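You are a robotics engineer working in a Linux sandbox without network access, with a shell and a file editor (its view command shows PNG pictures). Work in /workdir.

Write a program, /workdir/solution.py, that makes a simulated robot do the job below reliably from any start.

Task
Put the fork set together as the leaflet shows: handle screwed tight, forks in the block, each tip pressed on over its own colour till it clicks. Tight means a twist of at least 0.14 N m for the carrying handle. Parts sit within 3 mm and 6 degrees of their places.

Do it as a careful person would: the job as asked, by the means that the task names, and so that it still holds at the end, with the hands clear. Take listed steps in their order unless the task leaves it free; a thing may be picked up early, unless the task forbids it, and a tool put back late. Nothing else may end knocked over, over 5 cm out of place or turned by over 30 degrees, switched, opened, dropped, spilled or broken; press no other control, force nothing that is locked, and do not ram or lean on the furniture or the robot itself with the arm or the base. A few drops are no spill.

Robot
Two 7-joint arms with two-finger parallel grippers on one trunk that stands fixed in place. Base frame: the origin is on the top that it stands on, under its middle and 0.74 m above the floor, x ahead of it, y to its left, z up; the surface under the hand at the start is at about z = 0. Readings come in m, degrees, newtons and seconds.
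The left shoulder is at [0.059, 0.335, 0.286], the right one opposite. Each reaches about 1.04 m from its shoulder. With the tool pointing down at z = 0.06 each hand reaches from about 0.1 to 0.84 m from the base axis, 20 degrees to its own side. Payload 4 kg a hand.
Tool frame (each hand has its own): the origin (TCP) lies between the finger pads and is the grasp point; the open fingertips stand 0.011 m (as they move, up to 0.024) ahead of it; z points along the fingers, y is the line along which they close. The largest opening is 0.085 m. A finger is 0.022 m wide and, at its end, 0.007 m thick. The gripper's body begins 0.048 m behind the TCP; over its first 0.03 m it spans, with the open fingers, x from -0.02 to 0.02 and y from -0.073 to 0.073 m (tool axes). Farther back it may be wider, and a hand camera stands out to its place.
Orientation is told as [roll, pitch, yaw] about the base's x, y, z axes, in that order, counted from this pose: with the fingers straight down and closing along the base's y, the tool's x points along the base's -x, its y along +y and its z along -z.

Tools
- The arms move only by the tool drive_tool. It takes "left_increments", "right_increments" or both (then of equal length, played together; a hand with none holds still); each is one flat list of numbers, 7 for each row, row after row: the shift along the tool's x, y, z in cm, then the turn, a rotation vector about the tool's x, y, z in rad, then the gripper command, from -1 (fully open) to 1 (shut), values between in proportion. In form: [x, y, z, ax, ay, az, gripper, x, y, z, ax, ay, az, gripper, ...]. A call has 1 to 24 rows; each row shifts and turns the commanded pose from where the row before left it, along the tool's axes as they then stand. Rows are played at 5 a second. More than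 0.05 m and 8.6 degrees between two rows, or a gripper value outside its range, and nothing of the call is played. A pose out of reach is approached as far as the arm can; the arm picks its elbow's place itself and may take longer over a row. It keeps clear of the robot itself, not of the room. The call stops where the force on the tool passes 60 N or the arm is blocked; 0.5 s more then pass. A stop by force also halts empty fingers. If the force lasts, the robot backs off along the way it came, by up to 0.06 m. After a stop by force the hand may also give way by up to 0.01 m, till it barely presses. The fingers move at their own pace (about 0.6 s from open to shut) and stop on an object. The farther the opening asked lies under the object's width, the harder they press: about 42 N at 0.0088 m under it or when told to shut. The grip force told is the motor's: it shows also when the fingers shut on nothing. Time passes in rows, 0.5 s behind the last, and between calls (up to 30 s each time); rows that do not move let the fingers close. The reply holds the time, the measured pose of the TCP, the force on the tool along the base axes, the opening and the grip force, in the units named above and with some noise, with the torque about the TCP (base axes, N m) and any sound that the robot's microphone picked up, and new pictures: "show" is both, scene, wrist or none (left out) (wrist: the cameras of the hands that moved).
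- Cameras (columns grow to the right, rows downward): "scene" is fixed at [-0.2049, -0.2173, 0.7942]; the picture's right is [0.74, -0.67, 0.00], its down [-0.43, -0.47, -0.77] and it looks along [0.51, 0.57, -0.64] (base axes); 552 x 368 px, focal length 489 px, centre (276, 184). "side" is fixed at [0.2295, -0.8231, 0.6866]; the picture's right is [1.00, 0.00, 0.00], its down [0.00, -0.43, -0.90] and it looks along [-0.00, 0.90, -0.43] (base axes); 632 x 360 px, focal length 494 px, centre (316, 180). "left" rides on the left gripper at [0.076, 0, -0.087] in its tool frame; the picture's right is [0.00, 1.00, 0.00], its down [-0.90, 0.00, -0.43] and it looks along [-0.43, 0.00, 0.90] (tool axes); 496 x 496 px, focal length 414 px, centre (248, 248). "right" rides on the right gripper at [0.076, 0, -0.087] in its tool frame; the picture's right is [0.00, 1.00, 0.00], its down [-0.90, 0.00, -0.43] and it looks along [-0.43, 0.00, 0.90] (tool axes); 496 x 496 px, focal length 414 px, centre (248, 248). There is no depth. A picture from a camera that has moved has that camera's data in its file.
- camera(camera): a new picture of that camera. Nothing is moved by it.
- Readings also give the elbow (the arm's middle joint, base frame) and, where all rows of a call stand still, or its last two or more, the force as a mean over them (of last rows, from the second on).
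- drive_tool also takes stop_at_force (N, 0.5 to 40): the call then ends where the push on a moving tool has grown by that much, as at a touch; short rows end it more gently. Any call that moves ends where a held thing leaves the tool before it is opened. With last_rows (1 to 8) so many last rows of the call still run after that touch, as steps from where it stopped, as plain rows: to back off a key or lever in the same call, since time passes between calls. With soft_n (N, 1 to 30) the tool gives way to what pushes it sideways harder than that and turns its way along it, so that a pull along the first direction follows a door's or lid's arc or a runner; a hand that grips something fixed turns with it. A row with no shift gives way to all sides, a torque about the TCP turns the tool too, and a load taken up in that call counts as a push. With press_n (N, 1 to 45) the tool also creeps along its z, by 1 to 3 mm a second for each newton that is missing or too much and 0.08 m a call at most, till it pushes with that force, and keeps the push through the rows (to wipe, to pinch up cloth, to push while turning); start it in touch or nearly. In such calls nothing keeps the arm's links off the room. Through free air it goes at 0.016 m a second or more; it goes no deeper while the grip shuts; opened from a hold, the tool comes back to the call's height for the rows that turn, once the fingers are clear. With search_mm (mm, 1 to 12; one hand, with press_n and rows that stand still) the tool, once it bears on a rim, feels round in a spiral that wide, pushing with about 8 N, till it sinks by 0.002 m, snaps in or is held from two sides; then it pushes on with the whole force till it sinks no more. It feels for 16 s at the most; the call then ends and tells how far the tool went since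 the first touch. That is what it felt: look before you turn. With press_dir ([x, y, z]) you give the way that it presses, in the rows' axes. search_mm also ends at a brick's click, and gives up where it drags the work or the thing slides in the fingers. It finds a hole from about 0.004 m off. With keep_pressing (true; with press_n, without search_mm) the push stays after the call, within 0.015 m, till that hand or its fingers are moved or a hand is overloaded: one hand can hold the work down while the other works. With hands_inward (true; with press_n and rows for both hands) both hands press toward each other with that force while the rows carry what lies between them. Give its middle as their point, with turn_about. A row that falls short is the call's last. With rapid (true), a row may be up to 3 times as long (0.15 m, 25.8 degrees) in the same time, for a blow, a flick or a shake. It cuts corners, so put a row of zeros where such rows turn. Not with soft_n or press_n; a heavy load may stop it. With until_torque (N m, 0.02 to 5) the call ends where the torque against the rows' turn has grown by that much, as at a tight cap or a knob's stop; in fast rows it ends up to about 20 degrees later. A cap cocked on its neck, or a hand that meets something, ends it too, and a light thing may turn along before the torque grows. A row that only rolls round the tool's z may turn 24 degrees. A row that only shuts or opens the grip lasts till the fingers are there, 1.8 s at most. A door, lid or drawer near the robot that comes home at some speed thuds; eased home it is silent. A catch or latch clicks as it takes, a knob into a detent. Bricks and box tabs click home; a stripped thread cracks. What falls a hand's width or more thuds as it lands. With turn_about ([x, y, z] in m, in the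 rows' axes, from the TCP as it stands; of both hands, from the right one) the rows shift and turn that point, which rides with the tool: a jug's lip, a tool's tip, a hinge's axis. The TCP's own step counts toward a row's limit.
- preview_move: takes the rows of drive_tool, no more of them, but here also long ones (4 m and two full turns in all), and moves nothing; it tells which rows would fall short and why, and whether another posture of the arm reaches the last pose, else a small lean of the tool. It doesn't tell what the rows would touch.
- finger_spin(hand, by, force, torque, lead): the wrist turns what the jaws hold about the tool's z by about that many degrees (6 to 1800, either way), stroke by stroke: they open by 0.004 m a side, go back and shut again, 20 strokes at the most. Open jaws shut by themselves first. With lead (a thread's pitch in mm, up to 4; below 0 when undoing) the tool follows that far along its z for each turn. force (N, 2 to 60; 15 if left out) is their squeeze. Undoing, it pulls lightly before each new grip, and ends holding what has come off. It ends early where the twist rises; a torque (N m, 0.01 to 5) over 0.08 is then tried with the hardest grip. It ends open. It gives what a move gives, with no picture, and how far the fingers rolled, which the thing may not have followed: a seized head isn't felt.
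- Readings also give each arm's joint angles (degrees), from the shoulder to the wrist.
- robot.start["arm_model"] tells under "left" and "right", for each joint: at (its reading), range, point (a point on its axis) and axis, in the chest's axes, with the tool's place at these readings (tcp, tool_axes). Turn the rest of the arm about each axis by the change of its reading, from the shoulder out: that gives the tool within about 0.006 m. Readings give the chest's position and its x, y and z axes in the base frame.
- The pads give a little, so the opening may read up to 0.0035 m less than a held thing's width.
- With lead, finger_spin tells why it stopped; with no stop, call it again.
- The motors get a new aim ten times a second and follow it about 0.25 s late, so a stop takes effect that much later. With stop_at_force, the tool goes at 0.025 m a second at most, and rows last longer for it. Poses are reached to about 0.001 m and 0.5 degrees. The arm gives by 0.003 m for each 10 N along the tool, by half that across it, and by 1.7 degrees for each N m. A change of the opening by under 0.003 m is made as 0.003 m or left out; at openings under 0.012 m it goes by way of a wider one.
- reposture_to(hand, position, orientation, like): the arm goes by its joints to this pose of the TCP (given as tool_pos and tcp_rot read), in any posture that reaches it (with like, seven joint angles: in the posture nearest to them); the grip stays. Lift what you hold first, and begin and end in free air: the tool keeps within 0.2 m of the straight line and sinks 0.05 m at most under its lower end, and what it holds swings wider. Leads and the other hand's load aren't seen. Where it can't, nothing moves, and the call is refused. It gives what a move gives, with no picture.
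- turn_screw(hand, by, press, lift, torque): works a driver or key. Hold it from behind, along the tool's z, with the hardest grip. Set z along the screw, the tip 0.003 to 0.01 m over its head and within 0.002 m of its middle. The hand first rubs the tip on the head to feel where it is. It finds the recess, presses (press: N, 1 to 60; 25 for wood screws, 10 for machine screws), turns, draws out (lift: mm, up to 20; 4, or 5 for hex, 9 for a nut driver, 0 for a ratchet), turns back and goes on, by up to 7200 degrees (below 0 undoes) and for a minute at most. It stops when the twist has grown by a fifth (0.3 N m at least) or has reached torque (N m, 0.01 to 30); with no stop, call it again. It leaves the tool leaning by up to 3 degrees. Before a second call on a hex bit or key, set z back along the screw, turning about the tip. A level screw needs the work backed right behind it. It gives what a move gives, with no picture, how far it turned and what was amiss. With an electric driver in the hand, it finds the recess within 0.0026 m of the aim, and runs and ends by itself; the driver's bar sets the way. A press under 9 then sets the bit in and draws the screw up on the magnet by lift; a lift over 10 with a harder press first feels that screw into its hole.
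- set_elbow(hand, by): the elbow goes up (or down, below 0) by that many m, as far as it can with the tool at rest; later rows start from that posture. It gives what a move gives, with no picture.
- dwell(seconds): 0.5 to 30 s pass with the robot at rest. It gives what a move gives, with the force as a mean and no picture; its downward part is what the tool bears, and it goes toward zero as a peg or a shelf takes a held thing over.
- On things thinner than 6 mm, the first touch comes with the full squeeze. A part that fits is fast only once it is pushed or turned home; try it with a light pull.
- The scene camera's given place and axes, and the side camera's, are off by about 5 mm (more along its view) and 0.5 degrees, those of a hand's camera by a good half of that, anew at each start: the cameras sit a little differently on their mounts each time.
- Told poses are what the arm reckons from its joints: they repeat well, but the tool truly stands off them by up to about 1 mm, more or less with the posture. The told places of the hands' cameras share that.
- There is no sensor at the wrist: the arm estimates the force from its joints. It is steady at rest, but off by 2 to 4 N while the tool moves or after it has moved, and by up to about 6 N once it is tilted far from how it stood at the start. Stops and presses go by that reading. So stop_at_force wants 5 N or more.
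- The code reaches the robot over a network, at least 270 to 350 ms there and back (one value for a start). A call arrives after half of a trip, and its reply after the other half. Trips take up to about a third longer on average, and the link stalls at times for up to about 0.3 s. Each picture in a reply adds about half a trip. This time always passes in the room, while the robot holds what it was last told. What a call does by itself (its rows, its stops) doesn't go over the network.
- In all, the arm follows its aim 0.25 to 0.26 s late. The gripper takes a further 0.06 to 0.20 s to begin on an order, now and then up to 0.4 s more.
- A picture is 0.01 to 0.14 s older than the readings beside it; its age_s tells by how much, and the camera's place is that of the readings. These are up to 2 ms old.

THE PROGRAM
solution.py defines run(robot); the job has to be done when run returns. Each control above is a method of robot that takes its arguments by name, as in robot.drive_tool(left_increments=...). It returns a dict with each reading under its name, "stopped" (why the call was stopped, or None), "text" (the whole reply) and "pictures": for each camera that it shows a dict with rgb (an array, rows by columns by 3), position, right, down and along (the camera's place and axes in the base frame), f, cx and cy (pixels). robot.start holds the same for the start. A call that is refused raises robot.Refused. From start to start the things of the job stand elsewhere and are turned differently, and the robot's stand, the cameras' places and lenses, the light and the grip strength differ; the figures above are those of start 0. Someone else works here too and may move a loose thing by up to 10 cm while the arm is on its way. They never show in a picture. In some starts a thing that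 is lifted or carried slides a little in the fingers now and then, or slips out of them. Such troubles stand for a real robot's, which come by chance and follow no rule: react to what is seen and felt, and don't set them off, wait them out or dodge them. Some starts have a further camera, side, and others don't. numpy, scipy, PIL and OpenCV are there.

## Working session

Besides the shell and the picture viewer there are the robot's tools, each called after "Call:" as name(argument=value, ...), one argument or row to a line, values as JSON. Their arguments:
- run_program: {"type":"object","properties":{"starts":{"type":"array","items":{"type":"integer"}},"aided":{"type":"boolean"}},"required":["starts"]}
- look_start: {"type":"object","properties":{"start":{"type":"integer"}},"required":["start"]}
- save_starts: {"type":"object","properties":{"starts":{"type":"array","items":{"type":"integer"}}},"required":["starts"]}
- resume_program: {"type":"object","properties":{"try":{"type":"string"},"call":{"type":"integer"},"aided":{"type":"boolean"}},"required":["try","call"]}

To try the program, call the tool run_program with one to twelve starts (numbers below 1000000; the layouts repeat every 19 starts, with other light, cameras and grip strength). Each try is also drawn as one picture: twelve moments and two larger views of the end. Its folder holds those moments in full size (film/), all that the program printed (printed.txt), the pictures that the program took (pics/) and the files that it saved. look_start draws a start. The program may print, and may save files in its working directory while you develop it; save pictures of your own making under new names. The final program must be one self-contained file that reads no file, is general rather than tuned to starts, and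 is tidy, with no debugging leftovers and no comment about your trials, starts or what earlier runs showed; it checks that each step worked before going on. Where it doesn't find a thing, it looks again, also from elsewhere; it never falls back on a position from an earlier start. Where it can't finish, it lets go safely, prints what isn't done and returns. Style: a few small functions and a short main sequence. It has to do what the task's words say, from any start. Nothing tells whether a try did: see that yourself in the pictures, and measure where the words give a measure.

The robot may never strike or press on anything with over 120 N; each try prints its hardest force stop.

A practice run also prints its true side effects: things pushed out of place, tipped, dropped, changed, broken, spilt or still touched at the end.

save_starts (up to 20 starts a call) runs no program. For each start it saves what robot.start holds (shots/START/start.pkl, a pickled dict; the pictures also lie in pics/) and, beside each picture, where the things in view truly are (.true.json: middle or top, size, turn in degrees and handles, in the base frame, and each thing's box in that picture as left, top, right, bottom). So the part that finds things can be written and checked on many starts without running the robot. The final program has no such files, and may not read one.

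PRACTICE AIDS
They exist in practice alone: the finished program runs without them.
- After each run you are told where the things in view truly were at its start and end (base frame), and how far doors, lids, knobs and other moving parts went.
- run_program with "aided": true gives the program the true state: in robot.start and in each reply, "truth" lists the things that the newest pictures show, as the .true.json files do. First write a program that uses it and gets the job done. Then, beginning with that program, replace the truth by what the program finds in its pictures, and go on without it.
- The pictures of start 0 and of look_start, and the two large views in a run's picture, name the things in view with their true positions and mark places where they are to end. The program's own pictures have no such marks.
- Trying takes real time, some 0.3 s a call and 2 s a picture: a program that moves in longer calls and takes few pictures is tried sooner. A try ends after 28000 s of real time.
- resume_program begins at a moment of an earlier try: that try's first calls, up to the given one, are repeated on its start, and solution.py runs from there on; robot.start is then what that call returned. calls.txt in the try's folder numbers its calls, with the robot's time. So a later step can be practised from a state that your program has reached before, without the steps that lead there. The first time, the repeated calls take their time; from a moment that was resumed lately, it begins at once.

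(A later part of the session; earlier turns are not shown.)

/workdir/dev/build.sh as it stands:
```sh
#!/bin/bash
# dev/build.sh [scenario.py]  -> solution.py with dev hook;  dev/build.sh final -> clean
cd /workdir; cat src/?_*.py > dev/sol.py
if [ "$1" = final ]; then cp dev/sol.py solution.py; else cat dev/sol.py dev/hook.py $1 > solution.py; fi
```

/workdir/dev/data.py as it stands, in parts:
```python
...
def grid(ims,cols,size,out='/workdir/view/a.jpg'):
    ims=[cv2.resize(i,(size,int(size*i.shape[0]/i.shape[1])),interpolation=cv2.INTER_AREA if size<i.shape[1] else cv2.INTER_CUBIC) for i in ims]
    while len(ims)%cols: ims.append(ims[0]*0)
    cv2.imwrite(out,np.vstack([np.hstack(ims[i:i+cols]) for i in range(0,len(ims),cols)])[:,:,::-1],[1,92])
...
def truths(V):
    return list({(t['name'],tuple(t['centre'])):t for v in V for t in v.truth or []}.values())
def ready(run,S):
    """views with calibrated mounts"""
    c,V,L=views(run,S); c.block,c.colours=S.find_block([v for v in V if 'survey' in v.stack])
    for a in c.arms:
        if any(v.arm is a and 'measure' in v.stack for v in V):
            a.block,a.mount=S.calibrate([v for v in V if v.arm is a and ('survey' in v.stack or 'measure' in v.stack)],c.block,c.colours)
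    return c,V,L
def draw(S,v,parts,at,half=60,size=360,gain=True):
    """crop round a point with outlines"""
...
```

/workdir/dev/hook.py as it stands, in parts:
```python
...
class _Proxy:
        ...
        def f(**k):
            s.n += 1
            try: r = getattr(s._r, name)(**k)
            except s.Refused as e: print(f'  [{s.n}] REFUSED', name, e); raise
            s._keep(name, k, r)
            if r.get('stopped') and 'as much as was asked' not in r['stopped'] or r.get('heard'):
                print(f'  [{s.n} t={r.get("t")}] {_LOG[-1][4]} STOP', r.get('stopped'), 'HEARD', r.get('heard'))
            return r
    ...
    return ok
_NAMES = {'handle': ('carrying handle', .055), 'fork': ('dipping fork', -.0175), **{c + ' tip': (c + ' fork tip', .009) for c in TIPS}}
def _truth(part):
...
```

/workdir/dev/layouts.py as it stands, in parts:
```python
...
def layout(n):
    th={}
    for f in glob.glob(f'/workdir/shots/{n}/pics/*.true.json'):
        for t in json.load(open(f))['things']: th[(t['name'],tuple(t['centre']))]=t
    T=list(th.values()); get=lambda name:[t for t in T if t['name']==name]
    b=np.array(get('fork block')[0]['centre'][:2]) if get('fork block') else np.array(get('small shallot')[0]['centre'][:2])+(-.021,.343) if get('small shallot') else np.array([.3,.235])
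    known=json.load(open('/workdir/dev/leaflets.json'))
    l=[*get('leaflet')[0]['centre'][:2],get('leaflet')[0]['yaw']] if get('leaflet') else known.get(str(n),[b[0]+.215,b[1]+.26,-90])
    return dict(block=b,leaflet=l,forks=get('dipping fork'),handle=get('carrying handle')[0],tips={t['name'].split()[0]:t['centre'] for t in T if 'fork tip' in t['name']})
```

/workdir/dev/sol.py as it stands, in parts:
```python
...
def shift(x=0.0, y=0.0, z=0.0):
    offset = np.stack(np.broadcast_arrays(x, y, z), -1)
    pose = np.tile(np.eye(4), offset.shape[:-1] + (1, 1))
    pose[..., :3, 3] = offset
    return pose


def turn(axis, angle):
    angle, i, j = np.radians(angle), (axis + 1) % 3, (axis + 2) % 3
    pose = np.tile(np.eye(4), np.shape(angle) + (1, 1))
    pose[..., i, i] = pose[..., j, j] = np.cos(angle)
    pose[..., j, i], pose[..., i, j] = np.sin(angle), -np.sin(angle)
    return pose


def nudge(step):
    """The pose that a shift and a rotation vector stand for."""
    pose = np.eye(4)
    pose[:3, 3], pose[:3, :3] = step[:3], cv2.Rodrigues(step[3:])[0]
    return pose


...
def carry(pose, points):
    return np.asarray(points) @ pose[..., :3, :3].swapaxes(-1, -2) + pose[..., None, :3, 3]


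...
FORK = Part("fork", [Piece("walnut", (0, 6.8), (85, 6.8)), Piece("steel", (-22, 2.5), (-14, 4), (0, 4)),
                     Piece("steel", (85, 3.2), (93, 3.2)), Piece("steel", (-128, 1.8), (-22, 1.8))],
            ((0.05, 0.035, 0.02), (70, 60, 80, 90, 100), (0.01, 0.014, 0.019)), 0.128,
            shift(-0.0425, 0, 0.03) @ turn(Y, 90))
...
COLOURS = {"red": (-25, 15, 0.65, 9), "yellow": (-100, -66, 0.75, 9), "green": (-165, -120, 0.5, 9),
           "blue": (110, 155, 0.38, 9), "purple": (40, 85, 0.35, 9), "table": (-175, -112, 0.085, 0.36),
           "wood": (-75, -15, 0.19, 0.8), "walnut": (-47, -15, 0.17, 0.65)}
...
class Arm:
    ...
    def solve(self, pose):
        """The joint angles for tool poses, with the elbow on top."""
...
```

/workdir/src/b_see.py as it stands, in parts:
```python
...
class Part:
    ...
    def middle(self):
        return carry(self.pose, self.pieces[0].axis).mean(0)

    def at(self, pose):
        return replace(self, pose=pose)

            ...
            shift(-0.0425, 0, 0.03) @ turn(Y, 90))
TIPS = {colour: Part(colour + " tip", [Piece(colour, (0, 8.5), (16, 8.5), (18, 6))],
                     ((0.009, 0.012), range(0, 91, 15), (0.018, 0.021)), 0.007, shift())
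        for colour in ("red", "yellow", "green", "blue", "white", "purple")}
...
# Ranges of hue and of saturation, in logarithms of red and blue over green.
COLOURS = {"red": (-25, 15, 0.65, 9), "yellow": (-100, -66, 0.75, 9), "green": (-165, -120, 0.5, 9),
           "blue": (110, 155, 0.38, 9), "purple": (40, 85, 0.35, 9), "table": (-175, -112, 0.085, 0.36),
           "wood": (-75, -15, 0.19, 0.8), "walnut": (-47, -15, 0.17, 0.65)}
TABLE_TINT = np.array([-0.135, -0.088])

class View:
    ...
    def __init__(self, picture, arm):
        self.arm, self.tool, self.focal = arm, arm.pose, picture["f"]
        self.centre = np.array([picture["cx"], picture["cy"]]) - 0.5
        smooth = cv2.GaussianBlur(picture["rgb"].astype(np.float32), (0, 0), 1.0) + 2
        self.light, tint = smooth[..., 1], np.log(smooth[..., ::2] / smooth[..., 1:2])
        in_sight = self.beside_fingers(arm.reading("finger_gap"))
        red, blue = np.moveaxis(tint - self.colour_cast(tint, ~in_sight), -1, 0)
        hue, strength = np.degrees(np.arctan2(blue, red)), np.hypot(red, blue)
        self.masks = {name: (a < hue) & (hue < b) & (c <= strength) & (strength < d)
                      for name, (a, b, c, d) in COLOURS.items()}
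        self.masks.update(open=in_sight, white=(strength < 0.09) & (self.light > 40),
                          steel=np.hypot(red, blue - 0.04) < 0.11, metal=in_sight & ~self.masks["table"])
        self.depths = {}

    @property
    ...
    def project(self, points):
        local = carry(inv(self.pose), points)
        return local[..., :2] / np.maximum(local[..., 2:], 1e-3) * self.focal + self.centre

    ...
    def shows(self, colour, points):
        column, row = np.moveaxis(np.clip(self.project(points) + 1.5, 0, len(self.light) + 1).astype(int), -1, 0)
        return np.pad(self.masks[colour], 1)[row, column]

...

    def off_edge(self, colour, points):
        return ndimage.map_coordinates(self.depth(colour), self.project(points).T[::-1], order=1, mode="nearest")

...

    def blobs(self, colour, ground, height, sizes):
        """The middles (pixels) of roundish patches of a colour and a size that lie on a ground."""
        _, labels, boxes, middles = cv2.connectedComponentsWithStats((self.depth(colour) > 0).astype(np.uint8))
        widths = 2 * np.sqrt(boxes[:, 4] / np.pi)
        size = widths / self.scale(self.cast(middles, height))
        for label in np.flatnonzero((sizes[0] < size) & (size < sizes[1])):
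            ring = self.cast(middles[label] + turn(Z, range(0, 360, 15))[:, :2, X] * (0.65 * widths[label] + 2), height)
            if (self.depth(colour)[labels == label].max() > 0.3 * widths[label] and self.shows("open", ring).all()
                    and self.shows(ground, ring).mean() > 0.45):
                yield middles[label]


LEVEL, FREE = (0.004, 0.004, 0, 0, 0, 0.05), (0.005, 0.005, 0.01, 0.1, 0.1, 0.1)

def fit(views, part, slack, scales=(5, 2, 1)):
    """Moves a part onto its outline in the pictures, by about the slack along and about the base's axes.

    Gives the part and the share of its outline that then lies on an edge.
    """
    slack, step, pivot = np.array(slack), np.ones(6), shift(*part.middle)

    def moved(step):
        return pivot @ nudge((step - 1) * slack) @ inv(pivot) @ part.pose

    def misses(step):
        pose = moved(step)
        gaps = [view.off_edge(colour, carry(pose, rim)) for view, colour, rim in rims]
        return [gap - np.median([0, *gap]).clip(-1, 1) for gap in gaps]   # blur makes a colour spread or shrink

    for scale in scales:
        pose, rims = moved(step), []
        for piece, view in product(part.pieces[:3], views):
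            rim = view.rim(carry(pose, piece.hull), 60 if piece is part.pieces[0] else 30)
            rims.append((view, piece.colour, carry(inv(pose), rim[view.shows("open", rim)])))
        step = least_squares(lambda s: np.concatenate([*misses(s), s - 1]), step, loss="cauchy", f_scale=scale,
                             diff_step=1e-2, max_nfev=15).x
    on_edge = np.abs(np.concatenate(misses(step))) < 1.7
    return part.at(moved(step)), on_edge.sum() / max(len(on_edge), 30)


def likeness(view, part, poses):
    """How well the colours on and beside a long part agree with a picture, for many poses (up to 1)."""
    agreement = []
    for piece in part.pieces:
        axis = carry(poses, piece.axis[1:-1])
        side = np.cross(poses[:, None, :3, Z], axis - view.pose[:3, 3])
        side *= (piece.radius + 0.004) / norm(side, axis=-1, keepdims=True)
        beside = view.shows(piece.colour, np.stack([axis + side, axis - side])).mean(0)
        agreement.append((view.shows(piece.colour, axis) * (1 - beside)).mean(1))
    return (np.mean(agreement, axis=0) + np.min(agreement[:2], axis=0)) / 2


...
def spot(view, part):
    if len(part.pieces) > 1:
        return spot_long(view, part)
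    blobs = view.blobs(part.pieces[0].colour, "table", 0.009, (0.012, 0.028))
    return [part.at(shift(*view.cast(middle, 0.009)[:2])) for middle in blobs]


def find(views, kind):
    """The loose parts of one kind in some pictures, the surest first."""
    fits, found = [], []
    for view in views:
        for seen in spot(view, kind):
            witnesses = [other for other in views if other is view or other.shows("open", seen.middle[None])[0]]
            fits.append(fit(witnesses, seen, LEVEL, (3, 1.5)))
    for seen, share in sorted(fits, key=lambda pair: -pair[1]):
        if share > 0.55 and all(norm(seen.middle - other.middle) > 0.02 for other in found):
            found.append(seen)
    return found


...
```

View /workdir/view/a.jpg

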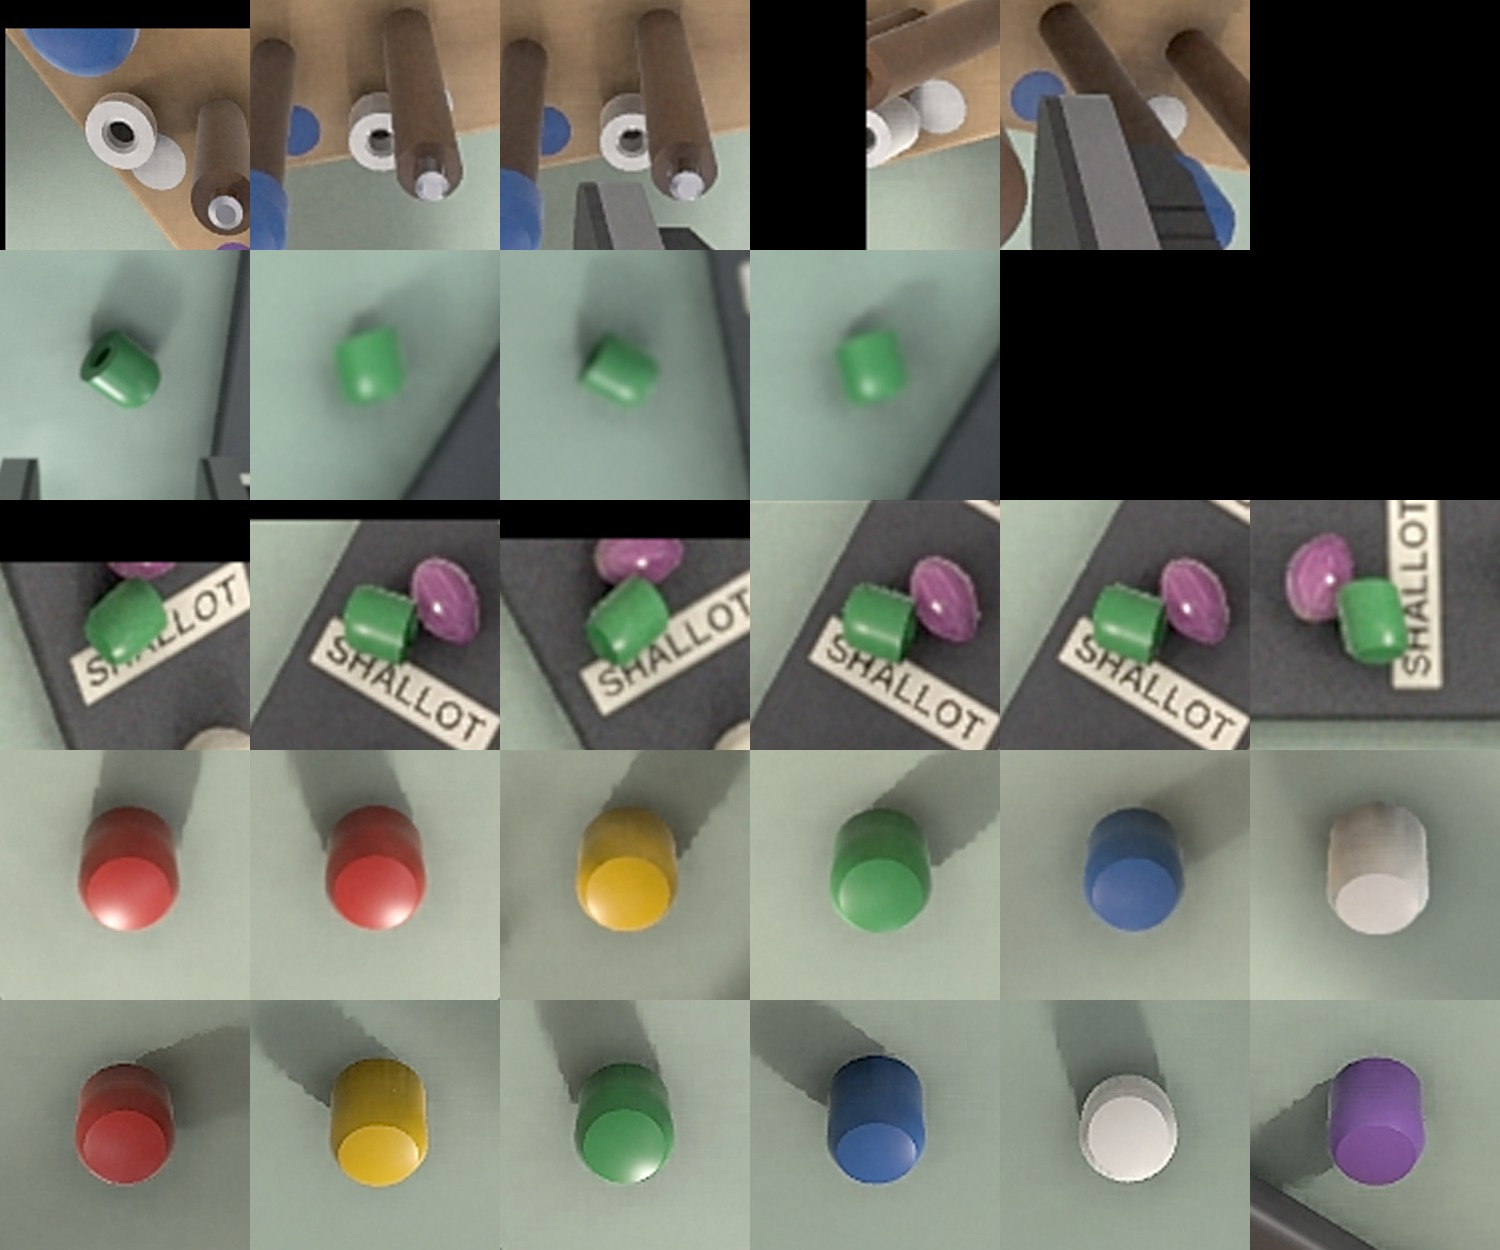

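```bash
cd /workdir && cp dev/sol.py dev/sol_old.py && python - <<'E'
p='src/b_see.py'; s=open(p).read()
s=s.replace("(0, 8.5), (16, 8.5), (18, 6))","(0, 8.5), (14, 8.5), (18, 7))")
s=s.replace('''        self.depths = {}
''','''        self.shades, self.depths = np.sqrt(smooth), {}
''')
a=s.index('    def off_edge'); b=s.index('    def rim')
s=s[:a]+s[b:]
s=s.replace('''    def blobs(self''','''    def edges(self, colour, rim, reach):
        """For each point of a rim: the best edge of a colour within reach, its normal, and whether it is clear."""
        pixels = self.project(rim)
        normals = (np.roll(pixels, -1, 0) - np.roll(pixels, 1, 0))[:, ::-1] * (1, -1)
        normals /= norm(normals, axis=1, keepdims=True) + 1e-9
        probes = pixels[:, None] + normals[:, None] * np.arange(-reach - 3, reach + 3.1, 0.5)[:, None]
        shades, inside = (cv2.remap(image, probes.astype(np.float32), None, cv2.INTER_LINEAR, None, cv2.BORDER_REPLICATE)
                          for image in (self.shades, self.masks[colour].astype(np.float32)))
        leaving = (inside[:, :-12] + inside[:, 3:-9] - inside[:, 9:-3] - inside[:, 12:]).clip(0) / 2
        contrast = norm(shades[:, 7:-5] - shades[:, 5:-7], axis=2)
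        best = np.arange(len(rim)), (contrast * (leaving + 0.1)).argmax(1)
        return probes[:, 6:][best], normals, leaving[best] > 0.2

    def blobs(self''')
a=s.index('def fit(views'); b=s.index('def likeness')
s=s[:a]+'''def fit(views, part, slack, reaches=(14, 7, 4, 4)):
    """Moves a part onto its outline in the pictures, by about the slack along and about the base's axes.

    Gives the part and the share of its outline that then lies on a clear edge.
    """
    for reach in reaches:
        pivot, rows = shift(*part.middle), []
        trials = pivot @ np.array([nudge(step) for step in np.diag(slack) / 100]) @ inv(pivot)
        for piece, view in product(part.pieces[:3], views):
            rim = view.rim(carry(part.pose, piece.hull), 80 if piece is part.pieces[0] else 30)
            edges, normals, clear = view.edges(piece.colour, rim, reach)
            moves = np.sum(([edges, *view.project(carry(trials, rim))] - view.project(rim)) * normals, axis=2)
            rows.append(np.vstack([clear, moves])[:, view.shows("open", rim)])
        clear, misses, *slopes = np.hstack(rows)
        slopes, left = 100 * np.array(slopes), misses
        for scale in np.geomspace(reach, reach / 6, 6):
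            weighted = slopes * (clear + 0.3) / (1 + (left / scale) ** 2)
            step = np.linalg.solve(weighted @ slopes.T + 3 * np.eye(6), weighted @ misses)
            left = misses - step @ slopes
        part = part.at(pivot @ nudge(step * slack) @ inv(pivot) @ part.pose)
    return part, np.sum(clear / (1 + (left / 1.5) ** 2)) / max(len(left), 50)


'''+s[b:]
s=s.replace("fit(witnesses, seen, LEVEL, (3, 1.5))","fit(witnesses, seen, LEVEL, (7, 4, 4))")
open(p,'w').write(s)
E
dev/build.sh; cat > /tmp/a7.py <<'E'
import sys,time,pickle; sys.path[:0]=['/workdir/dev']
from data import *; import sol as S
from sol import shift,turn,X,Y,Z
rng=np.random.default_rng(0); res={}; ims=[]
for run in sorted(glob.glob('runs/012*')):
    c,V,L=ready(run[5:],S)
    for v in V:
        if not v.stack.endswith('fetch/snap'): continue
        key='handle' if 'handle' in v.stack else 'dipping' if 'fork' in v.stack else 'tip'
        tcp=(v.tool@shift(z=.075))[:3,3]; T=[t for t in v.truth if key in t['name']]
        if not T: continue
        t=min(T,key=lambda t:np.linalg.norm((t['centre']-tcp)*(.2,1,1)))
        if np.linalg.norm(t['centre']-tcp)>.09 or key=='tip' and t['tilt']: continue
        if key=='tip': kind=S.TIPS[t['name'].split()[0]]; z=.009; P=[shift(*t['centre'])@shift(z=-z)]
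        elif key=='handle': kind=S.HANDLE; z=.055; P=[shift(*t['centre'])@turn(Z,t['yaw']+k)@turn(Y,90)@shift(z=-z) for k in (0,180)]
        else: kind=S.FORK; z=-.0175; P=[shift(*t['centre'])@turn(Z,t['yaw']+90)@turn(Y,90)@shift(z=-z)]
        t0=time.time()
        p,sh=max((S.fit([v],kind.at(shift(*rng.normal(0,.0015,2))@q),S.LEVEL) for q in P),key=lambda x:x[1])
        e=(S.carry(p.pose,[(0,0,z)])[0]-t['centre'])@(p.pose if key!='tip' else v.tool)[:3,:3]*1e3
        res.setdefault(kind.name,[]).append((*e,sh,time.time()-t0))
        if np.linalg.norm(e)>2 or sh<.6: print(run,v.n,kind.name,e.round(1),round(sh,2)); ims.append(draw(S,v,[p],p.middle,50 if key=='tip' else 170,400))
for k,r in res.items(): r=np.array(r); print(k,len(r),'mean',r.mean(0).round(2),'sd',r.std(0).round(2),'minshare',r[:,3].min().round(2))
grid(ims[:12],4,400)
E
python /tmp/a7.py
```

```text
runs/012_start100 48 handle [-0.  -0.  -0.2] 0.57
runs/012_start100 258 red tip [ 0.4 -0.1 -0. ] 0.54
runs/012_start101 93 fork [-0.  -0.2 -0.4] 0.6
runs/012_start101 165 fork [-0.  -0.2 -1.6] 0.59
runs/012_start101 217 fork [-0.  -0.5 -0.9] 0.51
runs/012_start101 244 red tip [-0.4  0.6 -0.1] 0.55
runs/012_start102 73 handle [-0.  -0.3 -1.4] 0.49
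runs/012_start102 133 fork [-0.  -0.5 -0.7] 0.51
runs/012_start102 159 fork [ 0.  -1.   0.1] 0.6
runs/012_start102 185 fork [ 0.  -0.8  0.5] 0.57
runs/012_start102 263 red tip [ 1.1  0.9 -0. ] 0.59
runs/012_start102 359 blue tip [-0.6 -0.2 -0.2] 0.59
runs/012_start103 153 fork [-0.   0.1 -0.7] 0.6
runs/012_start104 54 handle [-0.   0.1 -0.8] 0.39
runs/012_start104 93 fork [-0.   0.2 -0.1] 0.58
runs/012_start104 121 fork [-0.   1.  -2.2] 0.55
runs/012_start104 148 fork [-0.   0.8 -0.4] 0.58
runs/012_start104 175 fork [-0.   0.3 -0.7] 0.6
runs/012_start104 201 fork [0.  2.7 0.6] 0.45
runs/012_start104 237 fork [0.  0.5 0.2] 0.49
runs/012_start104 266 fork [0.  0.1 0.8] 0.51
runs/012_start104 298 red tip [-0.5 -0.1 -0.1] 0.55
runs/012_start104 328 yellow tip [-0.1  0.3  0. ] 0.56
runs/012_start104 389 blue tip [-1.1 -0.3 -0.3] 0.58
runs/012_start104 452 purple tip [1.  0.2 0. ] 0.54
runs/012_start105 75 handle [-0.   1.6 -0.3] 0.45
runs/012_start105 113 fork [-0.  -0.2 -1.6] 0.45
runs/012_start105 139 fork [-0.   0.6 -1.7] 0.5
runs/012_start105 165 fork [-0.   0.3 -1.7] 0.51
runs/012_start105 191 fork [-0.   0.5 -1.6] 0.5
runs/012_start105 217 fork [-0.   0.  -1.8] 0.51
runs/012_start105 243 fork [-0.  -0.2 -1.2] 0.45
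runs/012_start105 270 red tip [-0.7 -0.3  0.2] 0.56
runs/012_start105 334 yellow tip [ 0.8  0.  -0.2] 0.54
runs/012_start106 62 handle [-0.  -0.4 -0.6] 0.47
runs/012_start106 206 fork [-0.   0.  -1.9] 0.59
runs/012_start106 297 yellow tip [-0.3 -0.4  0.1] 0.57
runs/012_start107 46 handle [-0.   0.1 -0.8] 0.38
runs/012_start108 46 handle [-0.   0.9 -1. ] 0.56
runs/012_start108 83 fork [0.  1.  0.2] 0.57
runs/012_start108 109 fork [-0.   0.9 -0.1] 0.58
runs/012_start108 135 fork [0.  0.8 0.3] 0.58
runs/012_start108 162 fork [-0.  -0.6 -1.5] 0.56
runs/012_start108 189 fork [-0.  -0.7 -0.2] 0.56
runs/012_start108 215 fork [ 0.  -0.3  0.5] 0.43
runs/012_start108 243 red tip [ 0.6  0.2 -0. ] 0.47
runs/012_start108 273 red tip [0.7 0.4 0. ] 0.5
runs/012_start108 303 yellow tip [0.7 0.2 0. ] 0.58
runs/012_start108 363 blue tip [1.  1.4 0. ] 0.55
runs/012_start108 423 purple tip [ 0.4  0.2 -0.1] 0.53
runs/012_start109 65 handle [-0.  -1.5 -1.5] 0.36
runs/012_start109 317 red tip [-0.3  0.   0.2] 0.59
runs/012_start109 353 yellow tip [-0.3  0.6 -0.1] 0.58
runs/012_start109 490 purple tip [ 0.3  0.9 -0. ] 0.53
handle 10 mean [-0.    0.07 -0.66  0.5   0.01] sd [0.   0.76 0.54 0.1  0.  ] minshare 0.36
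fork 55 mean [-0.    0.12 -0.34  0.59  0.01] sd [0.   0.62 0.75 0.07 0.  ] minshare 0.43
red tip 10 mean [0.13 0.09 0.02 0.56 0.  ] sd [0.56 0.4  0.1  0.05 0.  ] minshare 0.47
yellow tip 10 mean [-0.13  0.2   0.02  0.62  0.  ] sd [0.48 0.31 0.14 0.07 0.  ] minshare 0.54
green tip 9 mean [-0.1   0.06 -0.05  0.72  0.  ] sd [0.44 0.43 0.13 0.03 0.  ] minshare 0.67
blue tip 7 mean [-0.    0.29 -0.07  0.66  0.  ] sd [0.69 0.55 0.12 0.08 0.  ] minshare 0.55
white tip 8 mean [-0.05  0.38 -0.08  0.82  0.  ] sd [0.73 0.16 0.19 0.1  0.  ] minshare 0.6
purple tip 6 mean [ 0.26 -0.04 -0.01  0.61  0.  ] sd [0.39 0.63 0.05 0.08 0.  ] minshare 0.53
```

```bash
cd /workdir && cat > /tmp/a8.py <<'E'
import sys,time,pickle; sys.path[:0]=['/workdir/dev']
from data import *; import sol as S
ims=[]
for s,n,kind in ((100,258,S.TIPS['red']),(104,452,S.TIPS['purple']),(108,243,S.TIPS['red']),(104,54,S.HANDLE),(109,65,S.HANDLE),(105,113,S.FORK)):
    c,V,L=ready(f'012_start{s}',S); v=[v for v in V if v.n==n][0]
    ps=S.spot(v,kind)
    if not ps: print('no spot',s,n); continue
    p=min(ps,key=lambda p:abs(v.project(p.middle[None])[0,0]-248)); p,sh=S.fit([v],p,S.LEVEL)
    half=36 if len(kind.pieces)==1 else 160; im=draw(S,v,[p],p.middle,half,560); cx=v.project(p.middle[None])[0]
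    for q in p.pieces[:3]:
        rim=v.rim(S.carry(p.pose,q.hull),40); e,nn,cl=v.edges(q.colour,rim,4)
        print(s,q.colour,round(sh,2),cl.mean(),np.percentile(((e-v.project(rim))*nn).sum(1),(10,50,90)).round(1))
        for (x,y),k in zip((e-cx)*280/half+280,cl): cv2.circle(im,(int(x),int(y)),2,(0,255,255) if k else (255,0,255),-1)
    ims.append(im)
grid(ims,3,560)
E
python /tmp/a8.py
```

```text
100 red 0.54 0.725 [-2.5 -1.   0. ]
104 purple 0.55 0.775 [-2.  -0.5  0.5]
108 red 0.47 0.775 [-3.5 -1.2  0. ]
104 metal 0.39 0.75 [-3.  -1.5  1. ]
104 wood 0.39 1.0 [-3.  -0.5  0.5]
104 metal 0.39 0.325 [-3.  0.  2.]
109 metal 0.36 0.8 [-4.  -2.5  2.1]
109 wood 0.36 1.0 [-2.  -0.5  0.5]
109 metal 0.36 0.7 [-4.  -2.2  1. ]
no spot 105 113
```

View /workdir/view/a.jpg

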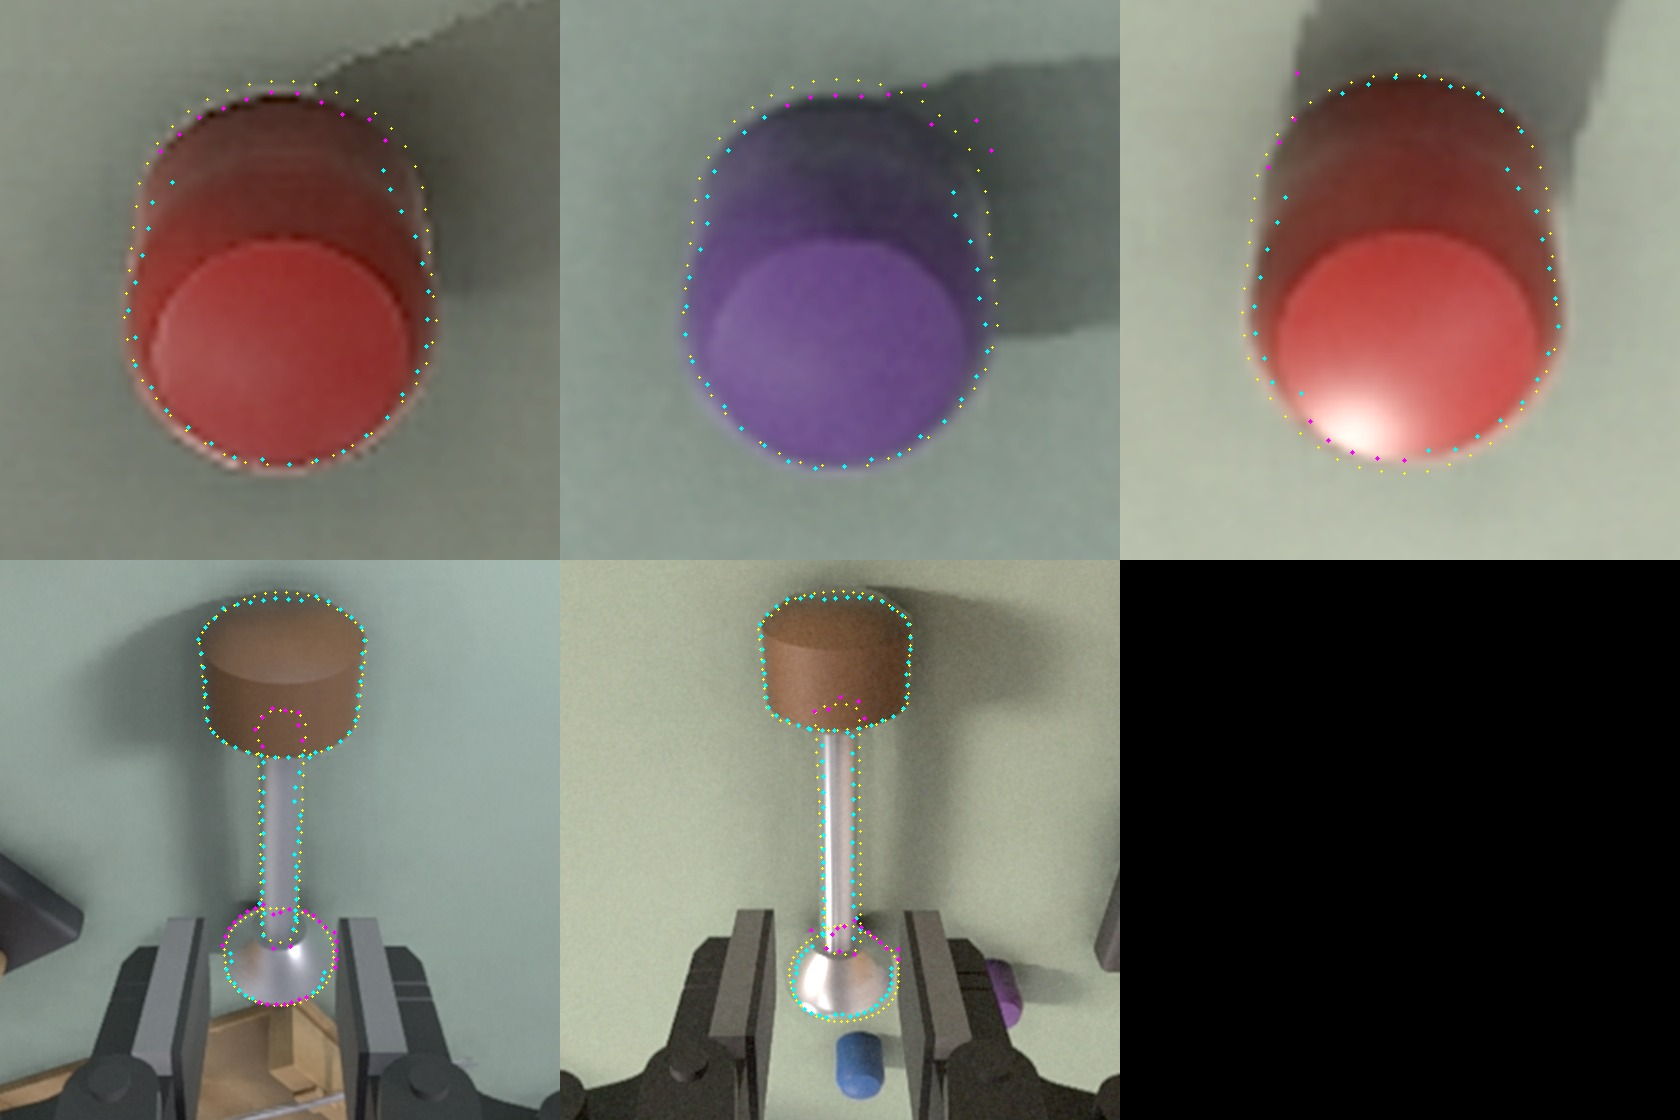

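```bash
cd /workdir && cat > /tmp/a9.py <<'E'
import sys,time,pickle; sys.path[:0]=['/workdir/dev']
from data import *; import sol as S
from sol import shift,turn,X,Y,Z
D={}
def hull(v,pts,er):
    m=np.zeros((496,496),np.uint8); cv2.fillConvexPoly(m,cv2.convexHull(np.clip(v.project(pts),-999,999).round().astype(np.int32)),1); return (cv2.erode(m,np.ones((er,er)))>0)&v.masks['open']
for run in sorted(glob.glob('runs/012*')+glob.glob('runs/010*')):
    c,V,L=ready(run[5:],S)
    for v in V:
        if not v.stack.endswith('fetch/snap'): continue
        sm=v.shades**2; tint=np.log(sm[...,::2]/sm[...,1:2])-np.median(v.arm.casts,0); tcp=(v.tool@shift(z=.075))[:3,3]
        for t in v.truth:
            if np.linalg.norm(t['centre']-tcp)>.08: continue
            if 'tip' in t['name'] and 'tip' in v.stack and not t['tilt'] and np.linalg.norm(t['centre']-tcp)<.02:
                k=t['name'].split()[0]; D.setdefault(k,[]).append(tint[hull(v,S.TIPS[k].pieces[0].hull+t['centre']-(0,0,.009),5)])
                ring=S.carry(shift(*t['centre'][:2])@turn(Z,range(360)),[(.022,0,0),(.03,0,0)]).reshape(-1,3); px=v.project(ring[v.shows('open',ring)]).round().astype(int); D.setdefault('table',[]).append(tint[px[:,1],px[:,0]])
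            if 'dipping' in t['name'] and 'fork' in v.stack and t['centre'][2]==.03:
                P=shift(*t['centre'])@turn(Z,t['yaw']+90)@turn(Y,90)@shift(z=.0175); D.setdefault('walnut',[]).append(tint[hull(v,S.carry(P,S.FORK.pieces[0].hull),7)][::5])
                D.setdefault('steel',[]).append(tint[hull(v,S.carry(P,S.FORK.pieces[1].hull),7)])
                D.setdefault('rack',[]).append(tint[hull(v,S.carry(P@shift(0,-.018,-.02),S.FORK.pieces[0].hull),9)][::5])
im=np.full((900,1300,3),30,np.uint8); f=lambda p:np.c_[550+p[:,0]*450,350-p[:,1]*400].astype(int)
col=dict(red=(255,0,0),yellow=(255,255,0),green=(0,255,0),blue=(60,100,255),purple=(200,0,255),rack=(220,170,90),walnut=(140,60,30),table=(0,130,130),steel=(130,130,170),white=(255,255,255))
for k in col:
    p=np.vstack(D[k]); q=f(p[::max(1,len(p)//5000)]); q=q[(q>=0).all(1)&(q<(1300,900)).all(1)]; im[q[:,1],q[:,0]]=col[k]
    h=np.degrees(np.arctan2(p[:,1],p[:,0])); print(k,'hue',np.percentile(h,(2,10,50,90,98)).round(),'sat',np.percentile(np.hypot(*p.T),(2,10,50,90,98)).round(2))
for k,(a,b,c_,d) in S.COLOURS.items():
    an=np.radians(np.linspace(a,b,20)); e=np.c_[np.cos(an),np.sin(an)]; cv2.polylines(im,[f(np.vstack([e*c_,e[::-1]*min(d,1.5)]))],True,(255,255,255),1)
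grid([im],1,1300)
E
python /tmp/a9.py
```

```text
red hue [-18. -14.  -5.  -1.   0.] sat [0.31 0.66 1.12 1.41 1.47]
yellow hue [-84. -83. -81. -78. -76.] sat [0.58 0.92 1.44 2.03 2.23]
green hue [-145. -144. -143. -139. -136.] sat [0.45 0.69 1.03 1.17 1.2 ]
blue hue [121. 127. 134. 139. 144.] sat [0.31 0.48 0.76 0.9  0.93]
purple hue [56. 58. 62. 71. 89.] sat [0.12 0.34 0.78 0.89 0.96]
rack hue [-142.  -59.  -55.  -49.  -42.] sat [0.14 0.18 0.44 0.5  0.55]
walnut hue [-51. -44. -35. -22.  -3.] sat [0.05 0.14 0.37 0.49 0.58]
table hue [-154. -150. -145. -138. -121.] sat [0.14 0.15 0.16 0.17 0.2 ]
steel hue [-47. -17. 100. 114. 128.] sat [0.03 0.04 0.07 0.1  0.21]
white hue [-171. -146.  -87.  -25.  169.] sat [0.   0.01 0.02 0.07 0.12]
```

View /workdir/view/a.jpg

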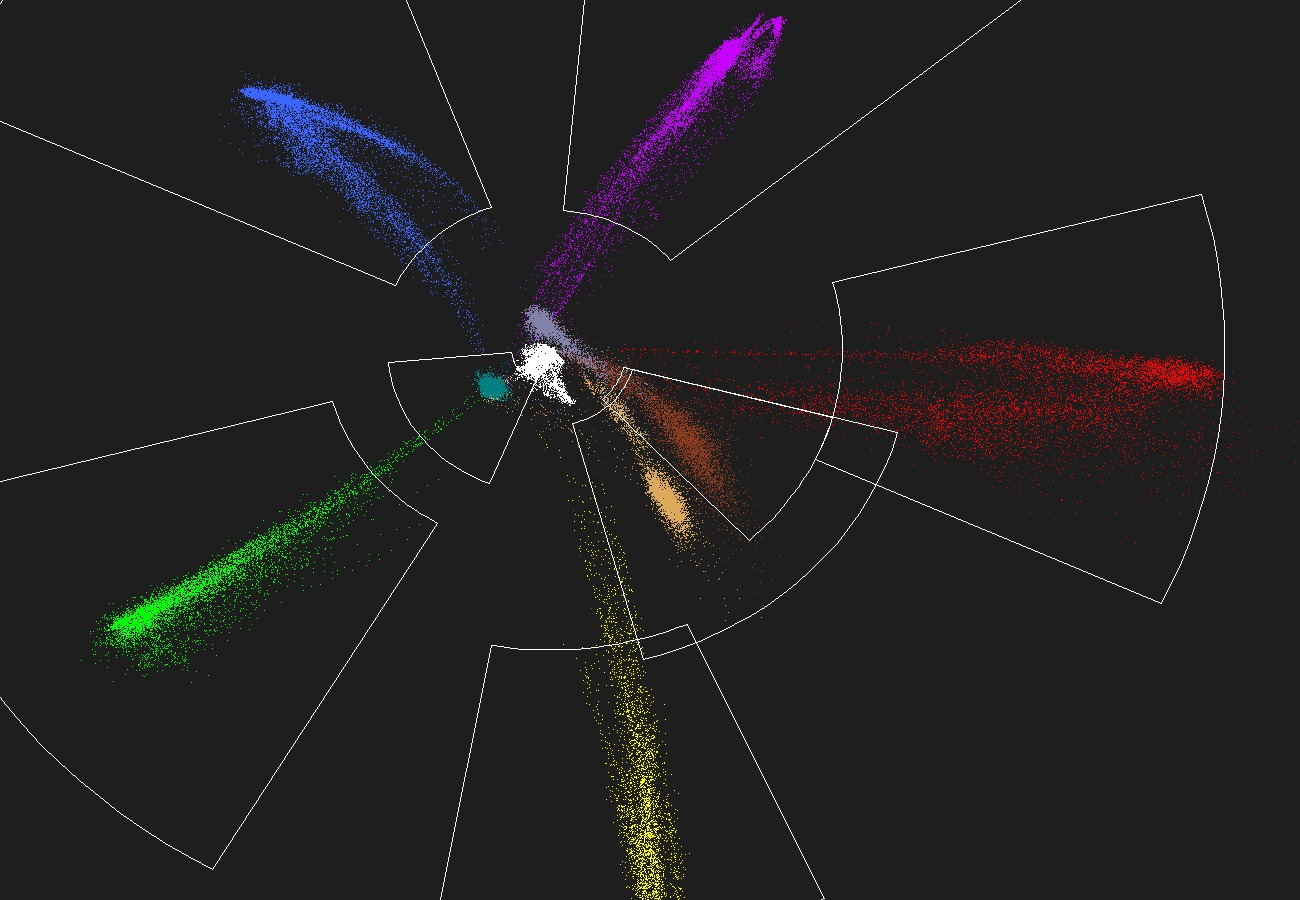

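```bash
cd /workdir && python - <<'E'
p='src/b_see.py'; s=open(p).read()
a=s.index('COLOURS = {'); b=s.index('TABLE_TINT =')
s=s[:a]+'''COLOURS = {"red": (-20, 15, 0.35, 9), "yellow": (-100, -70, 0.5, 9), "green": (-165, -120, 0.35, 9),
           "blue": (110, 170, 0.22, 9), "purple": (40, 90, 0.2, 9), "table": (-175, -112, 0.085, 0.33),
           "wood": (-75, -15, 0.17, 0.8), "walnut": (-46, -10, 0.15, 0.7)}
'''+s[b:]
s=s.replace("(left / 1.5) ** 2","(left / 2.5) ** 2")
open(p,'w').write(s)
E
dev/build.sh; cat > /tmp/t5.py <<'E'
import sys,time; sys.path[:0]=['/workdir/dev']
from data import *; import sol as S
old=S.fit; rec=[]
def f(views,part,*a):
    p,sh=old(views,part,*a); rec.append((p,sh,views)); return p,sh
S.fit=f
for run in sys.argv[1:]:
    c,V,L=ready(run,S); V=[v for v in V if 'survey' in v.stack]; T=truths(V); t0=time.time(); b=[t['centre'] for t in T if t['name']=='fork block'][0]
    o=f"{run[4:]:9} blk {max(np.abs(a.block[:2,3]-(b[0]+.006,b[1])).max() for a in c.arms if a.block is not None)*1e3:.1f}"
    for part,name,z in [(S.HANDLE,'carrying handle',.055),(S.FORK,'dipping fork',-.0175)]+[(p,k+' fork tip',.009) for k,p in S.TIPS.items()]:
        rec.clear(); F=S.find(V,part); tt=np.array([t['centre'] for t in T if t['name']==name]); err=lambda p:np.linalg.norm(S.carry(p.pose,[(0,0,z)])-tt,axis=1).min()*1e3
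        good=[sh for p,sh,_ in rec if err(p)<4 and any(p is q for q in F)]; bad=[sh for p,sh,_ in rec if err(p)>20]
        o+=f" | {part.name[:2]} {len(good)}/{len(F)} {min(good or [0]):.2f}"+(f" x{max(bad):.2f}" if bad else '')
    print(o,round(time.time()-t0,1))
E
(cd runs; ls -d 010* 012*) | OMP_NUM_THREADS=1 xargs -P2 -n9 python /tmp/t5.py
```

```text
start0    blk 0.4 | ha 0/0 0.00 | fo 6/6 0.57 x0.30 | re 1/1 0.78 | ye 1/1 0.89 | gr 1/1 0.92 | bl 1/1 0.84 | wh 0/0 0.00 x0.23 | pu 1/1 0.91 0.9
start1    blk 0.4 | ha 1/1 0.62 | fo 6/6 0.62 x0.33 | re 1/1 0.87 | ye 1/1 0.84 | gr 1/1 0.89 | bl 1/1 0.88 | wh 1/1 0.70 | pu 1/1 0.78 1.0
start11   blk 0.4 | ha 1/1 0.64 | fo 5/5 0.57 x0.52 | re 1/1 0.91 | ye 1/1 0.88 | gr 1/1 0.88 | bl 1/1 0.90 | wh 0/0 0.00 | pu 1/1 0.90 1.0
start3    blk 0.2 | ha 1/1 0.75 x0.26 | fo 6/6 0.74 x0.53 | re 1/1 0.70 | ye 1/1 0.79 | gr 1/1 0.91 | bl 1/1 0.94 | wh 1/1 0.72 | pu 1/1 0.84 2.0
start4    blk 1.2 | ha 1/1 0.64 x0.20 | fo 6/6 0.79 x0.52 | re 1/1 0.90 | ye 1/1 0.87 | gr 1/1 0.76 | bl 1/1 0.62 | wh 1/1 0.75 x0.24 | pu 1/1 0.69 3.3
start5    blk 0.3 | ha 1/1 0.63 x0.16 | fo 6/6 0.78 x0.55 | re 1/1 0.81 | ye 1/1 0.88 | gr 1/1 0.92 | bl 1/1 0.92 | wh 1/1 0.57 | pu 1/1 0.68 2.0
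start6    blk 1.0 | ha 1/1 0.80 x0.22 | fo 6/6 0.72 x0.49 | re 1/1 0.87 | ye 1/1 0.90 | gr 1/1 0.89 | bl 1/1 0.89 | wh 1/1 0.75 | pu 1/1 0.78 2.0
start8    blk 0.5 | ha 1/1 0.57 x0.16 | fo 2/2 0.59 x0.35 | re 1/1 0.92 | ye 1/1 0.85 | gr 1/1 0.91 | bl 1/1 0.95 | wh 0/0 0.00 | pu 1/1 0.94 0.9
start100  blk 0.3 | ha 1/1 0.64 x0.19 | fo 6/7 0.80 x0.56 | re 1/1 0.83 | ye 1/1 0.89 | gr 1/1 0.93 | bl 1/1 0.94 | wh 1/1 0.56 | pu 1/1 0.69 1.9
start101  blk 0.2 | ha 1/1 0.80 x0.49 | fo 4/4 0.55 x0.34 | re 1/1 0.91 | ye 1/1 0.91 | gr 1/1 0.91 | bl 1/1 0.91 | wh 1/1 0.70 | pu 1/1 0.81 2.1
start102  blk 0.7 | ha 1/1 0.71 | fo 6/6 0.75 x0.48 | re 1/1 0.68 | ye 1/1 0.88 | gr 1/1 0.91 | bl 1/1 0.94 | wh 0/0 0.00 | pu 1/1 0.88 1.7
start103  blk 1.1 | ha 1/1 0.56 x0.06 | fo 5/5 0.60 x0.44 | re 1/1 0.89 | ye 1/1 0.84 | gr 1/1 0.79 | bl 1/1 0.81 | wh 1/1 0.57 x0.24 | pu 1/1 0.92 2.8
start104  blk 0.7 | ha 1/1 0.71 x0.40 | fo 6/6 0.67 x0.52 | re 1/1 0.84 | ye 1/1 0.87 | gr 1/1 0.91 | bl 1/1 0.73 | wh 0/0 0.00 | pu 1/1 0.85 1.8
start105  blk 0.9 | ha 1/2 0.66 x0.56 | fo 6/6 0.66 x0.50 | re 1/1 0.83 | ye 1/1 0.85 | gr 1/1 0.73 | bl 1/1 0.89 | wh 1/1 0.70 | pu 1/1 0.80 2.0
start106  blk 0.4 | ha 1/1 0.59 x0.10 | fo 5/5 0.61 x0.54 | re 1/1 0.88 | ye 1/1 0.86 | gr 1/1 0.92 | bl 1/1 0.80 | wh 0/0 0.00 x0.26 | pu 1/1 0.78 1.8
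start107  blk 1.2 | ha 1/1 0.67 x0.42 | fo 6/6 0.71 x0.49 | re 1/1 0.87 | ye 1/1 0.85 | gr 1/1 0.82 | bl 1/1 0.82 | wh 1/1 0.69 | pu 1/1 0.84 2.0
start108  blk 1.1 | ha 0/0 0.00 x0.20 | fo 6/6 0.67 x0.49 | re 1/1 0.83 | ye 1/1 0.88 | gr 1/1 0.92 | bl 1/1 0.83 | wh 1/1 0.76 | pu 1/1 0.86 1.9
start109  blk 0.3 | ha 1/1 0.66 x0.08 | fo 6/6 0.57 x0.55 | re 1/1 0.79 | ye 1/1 0.87 | gr 1/1 0.73 | bl 1/1 0.86 | wh 1/1 0.64 | pu 1/1 0.81 2.2
```

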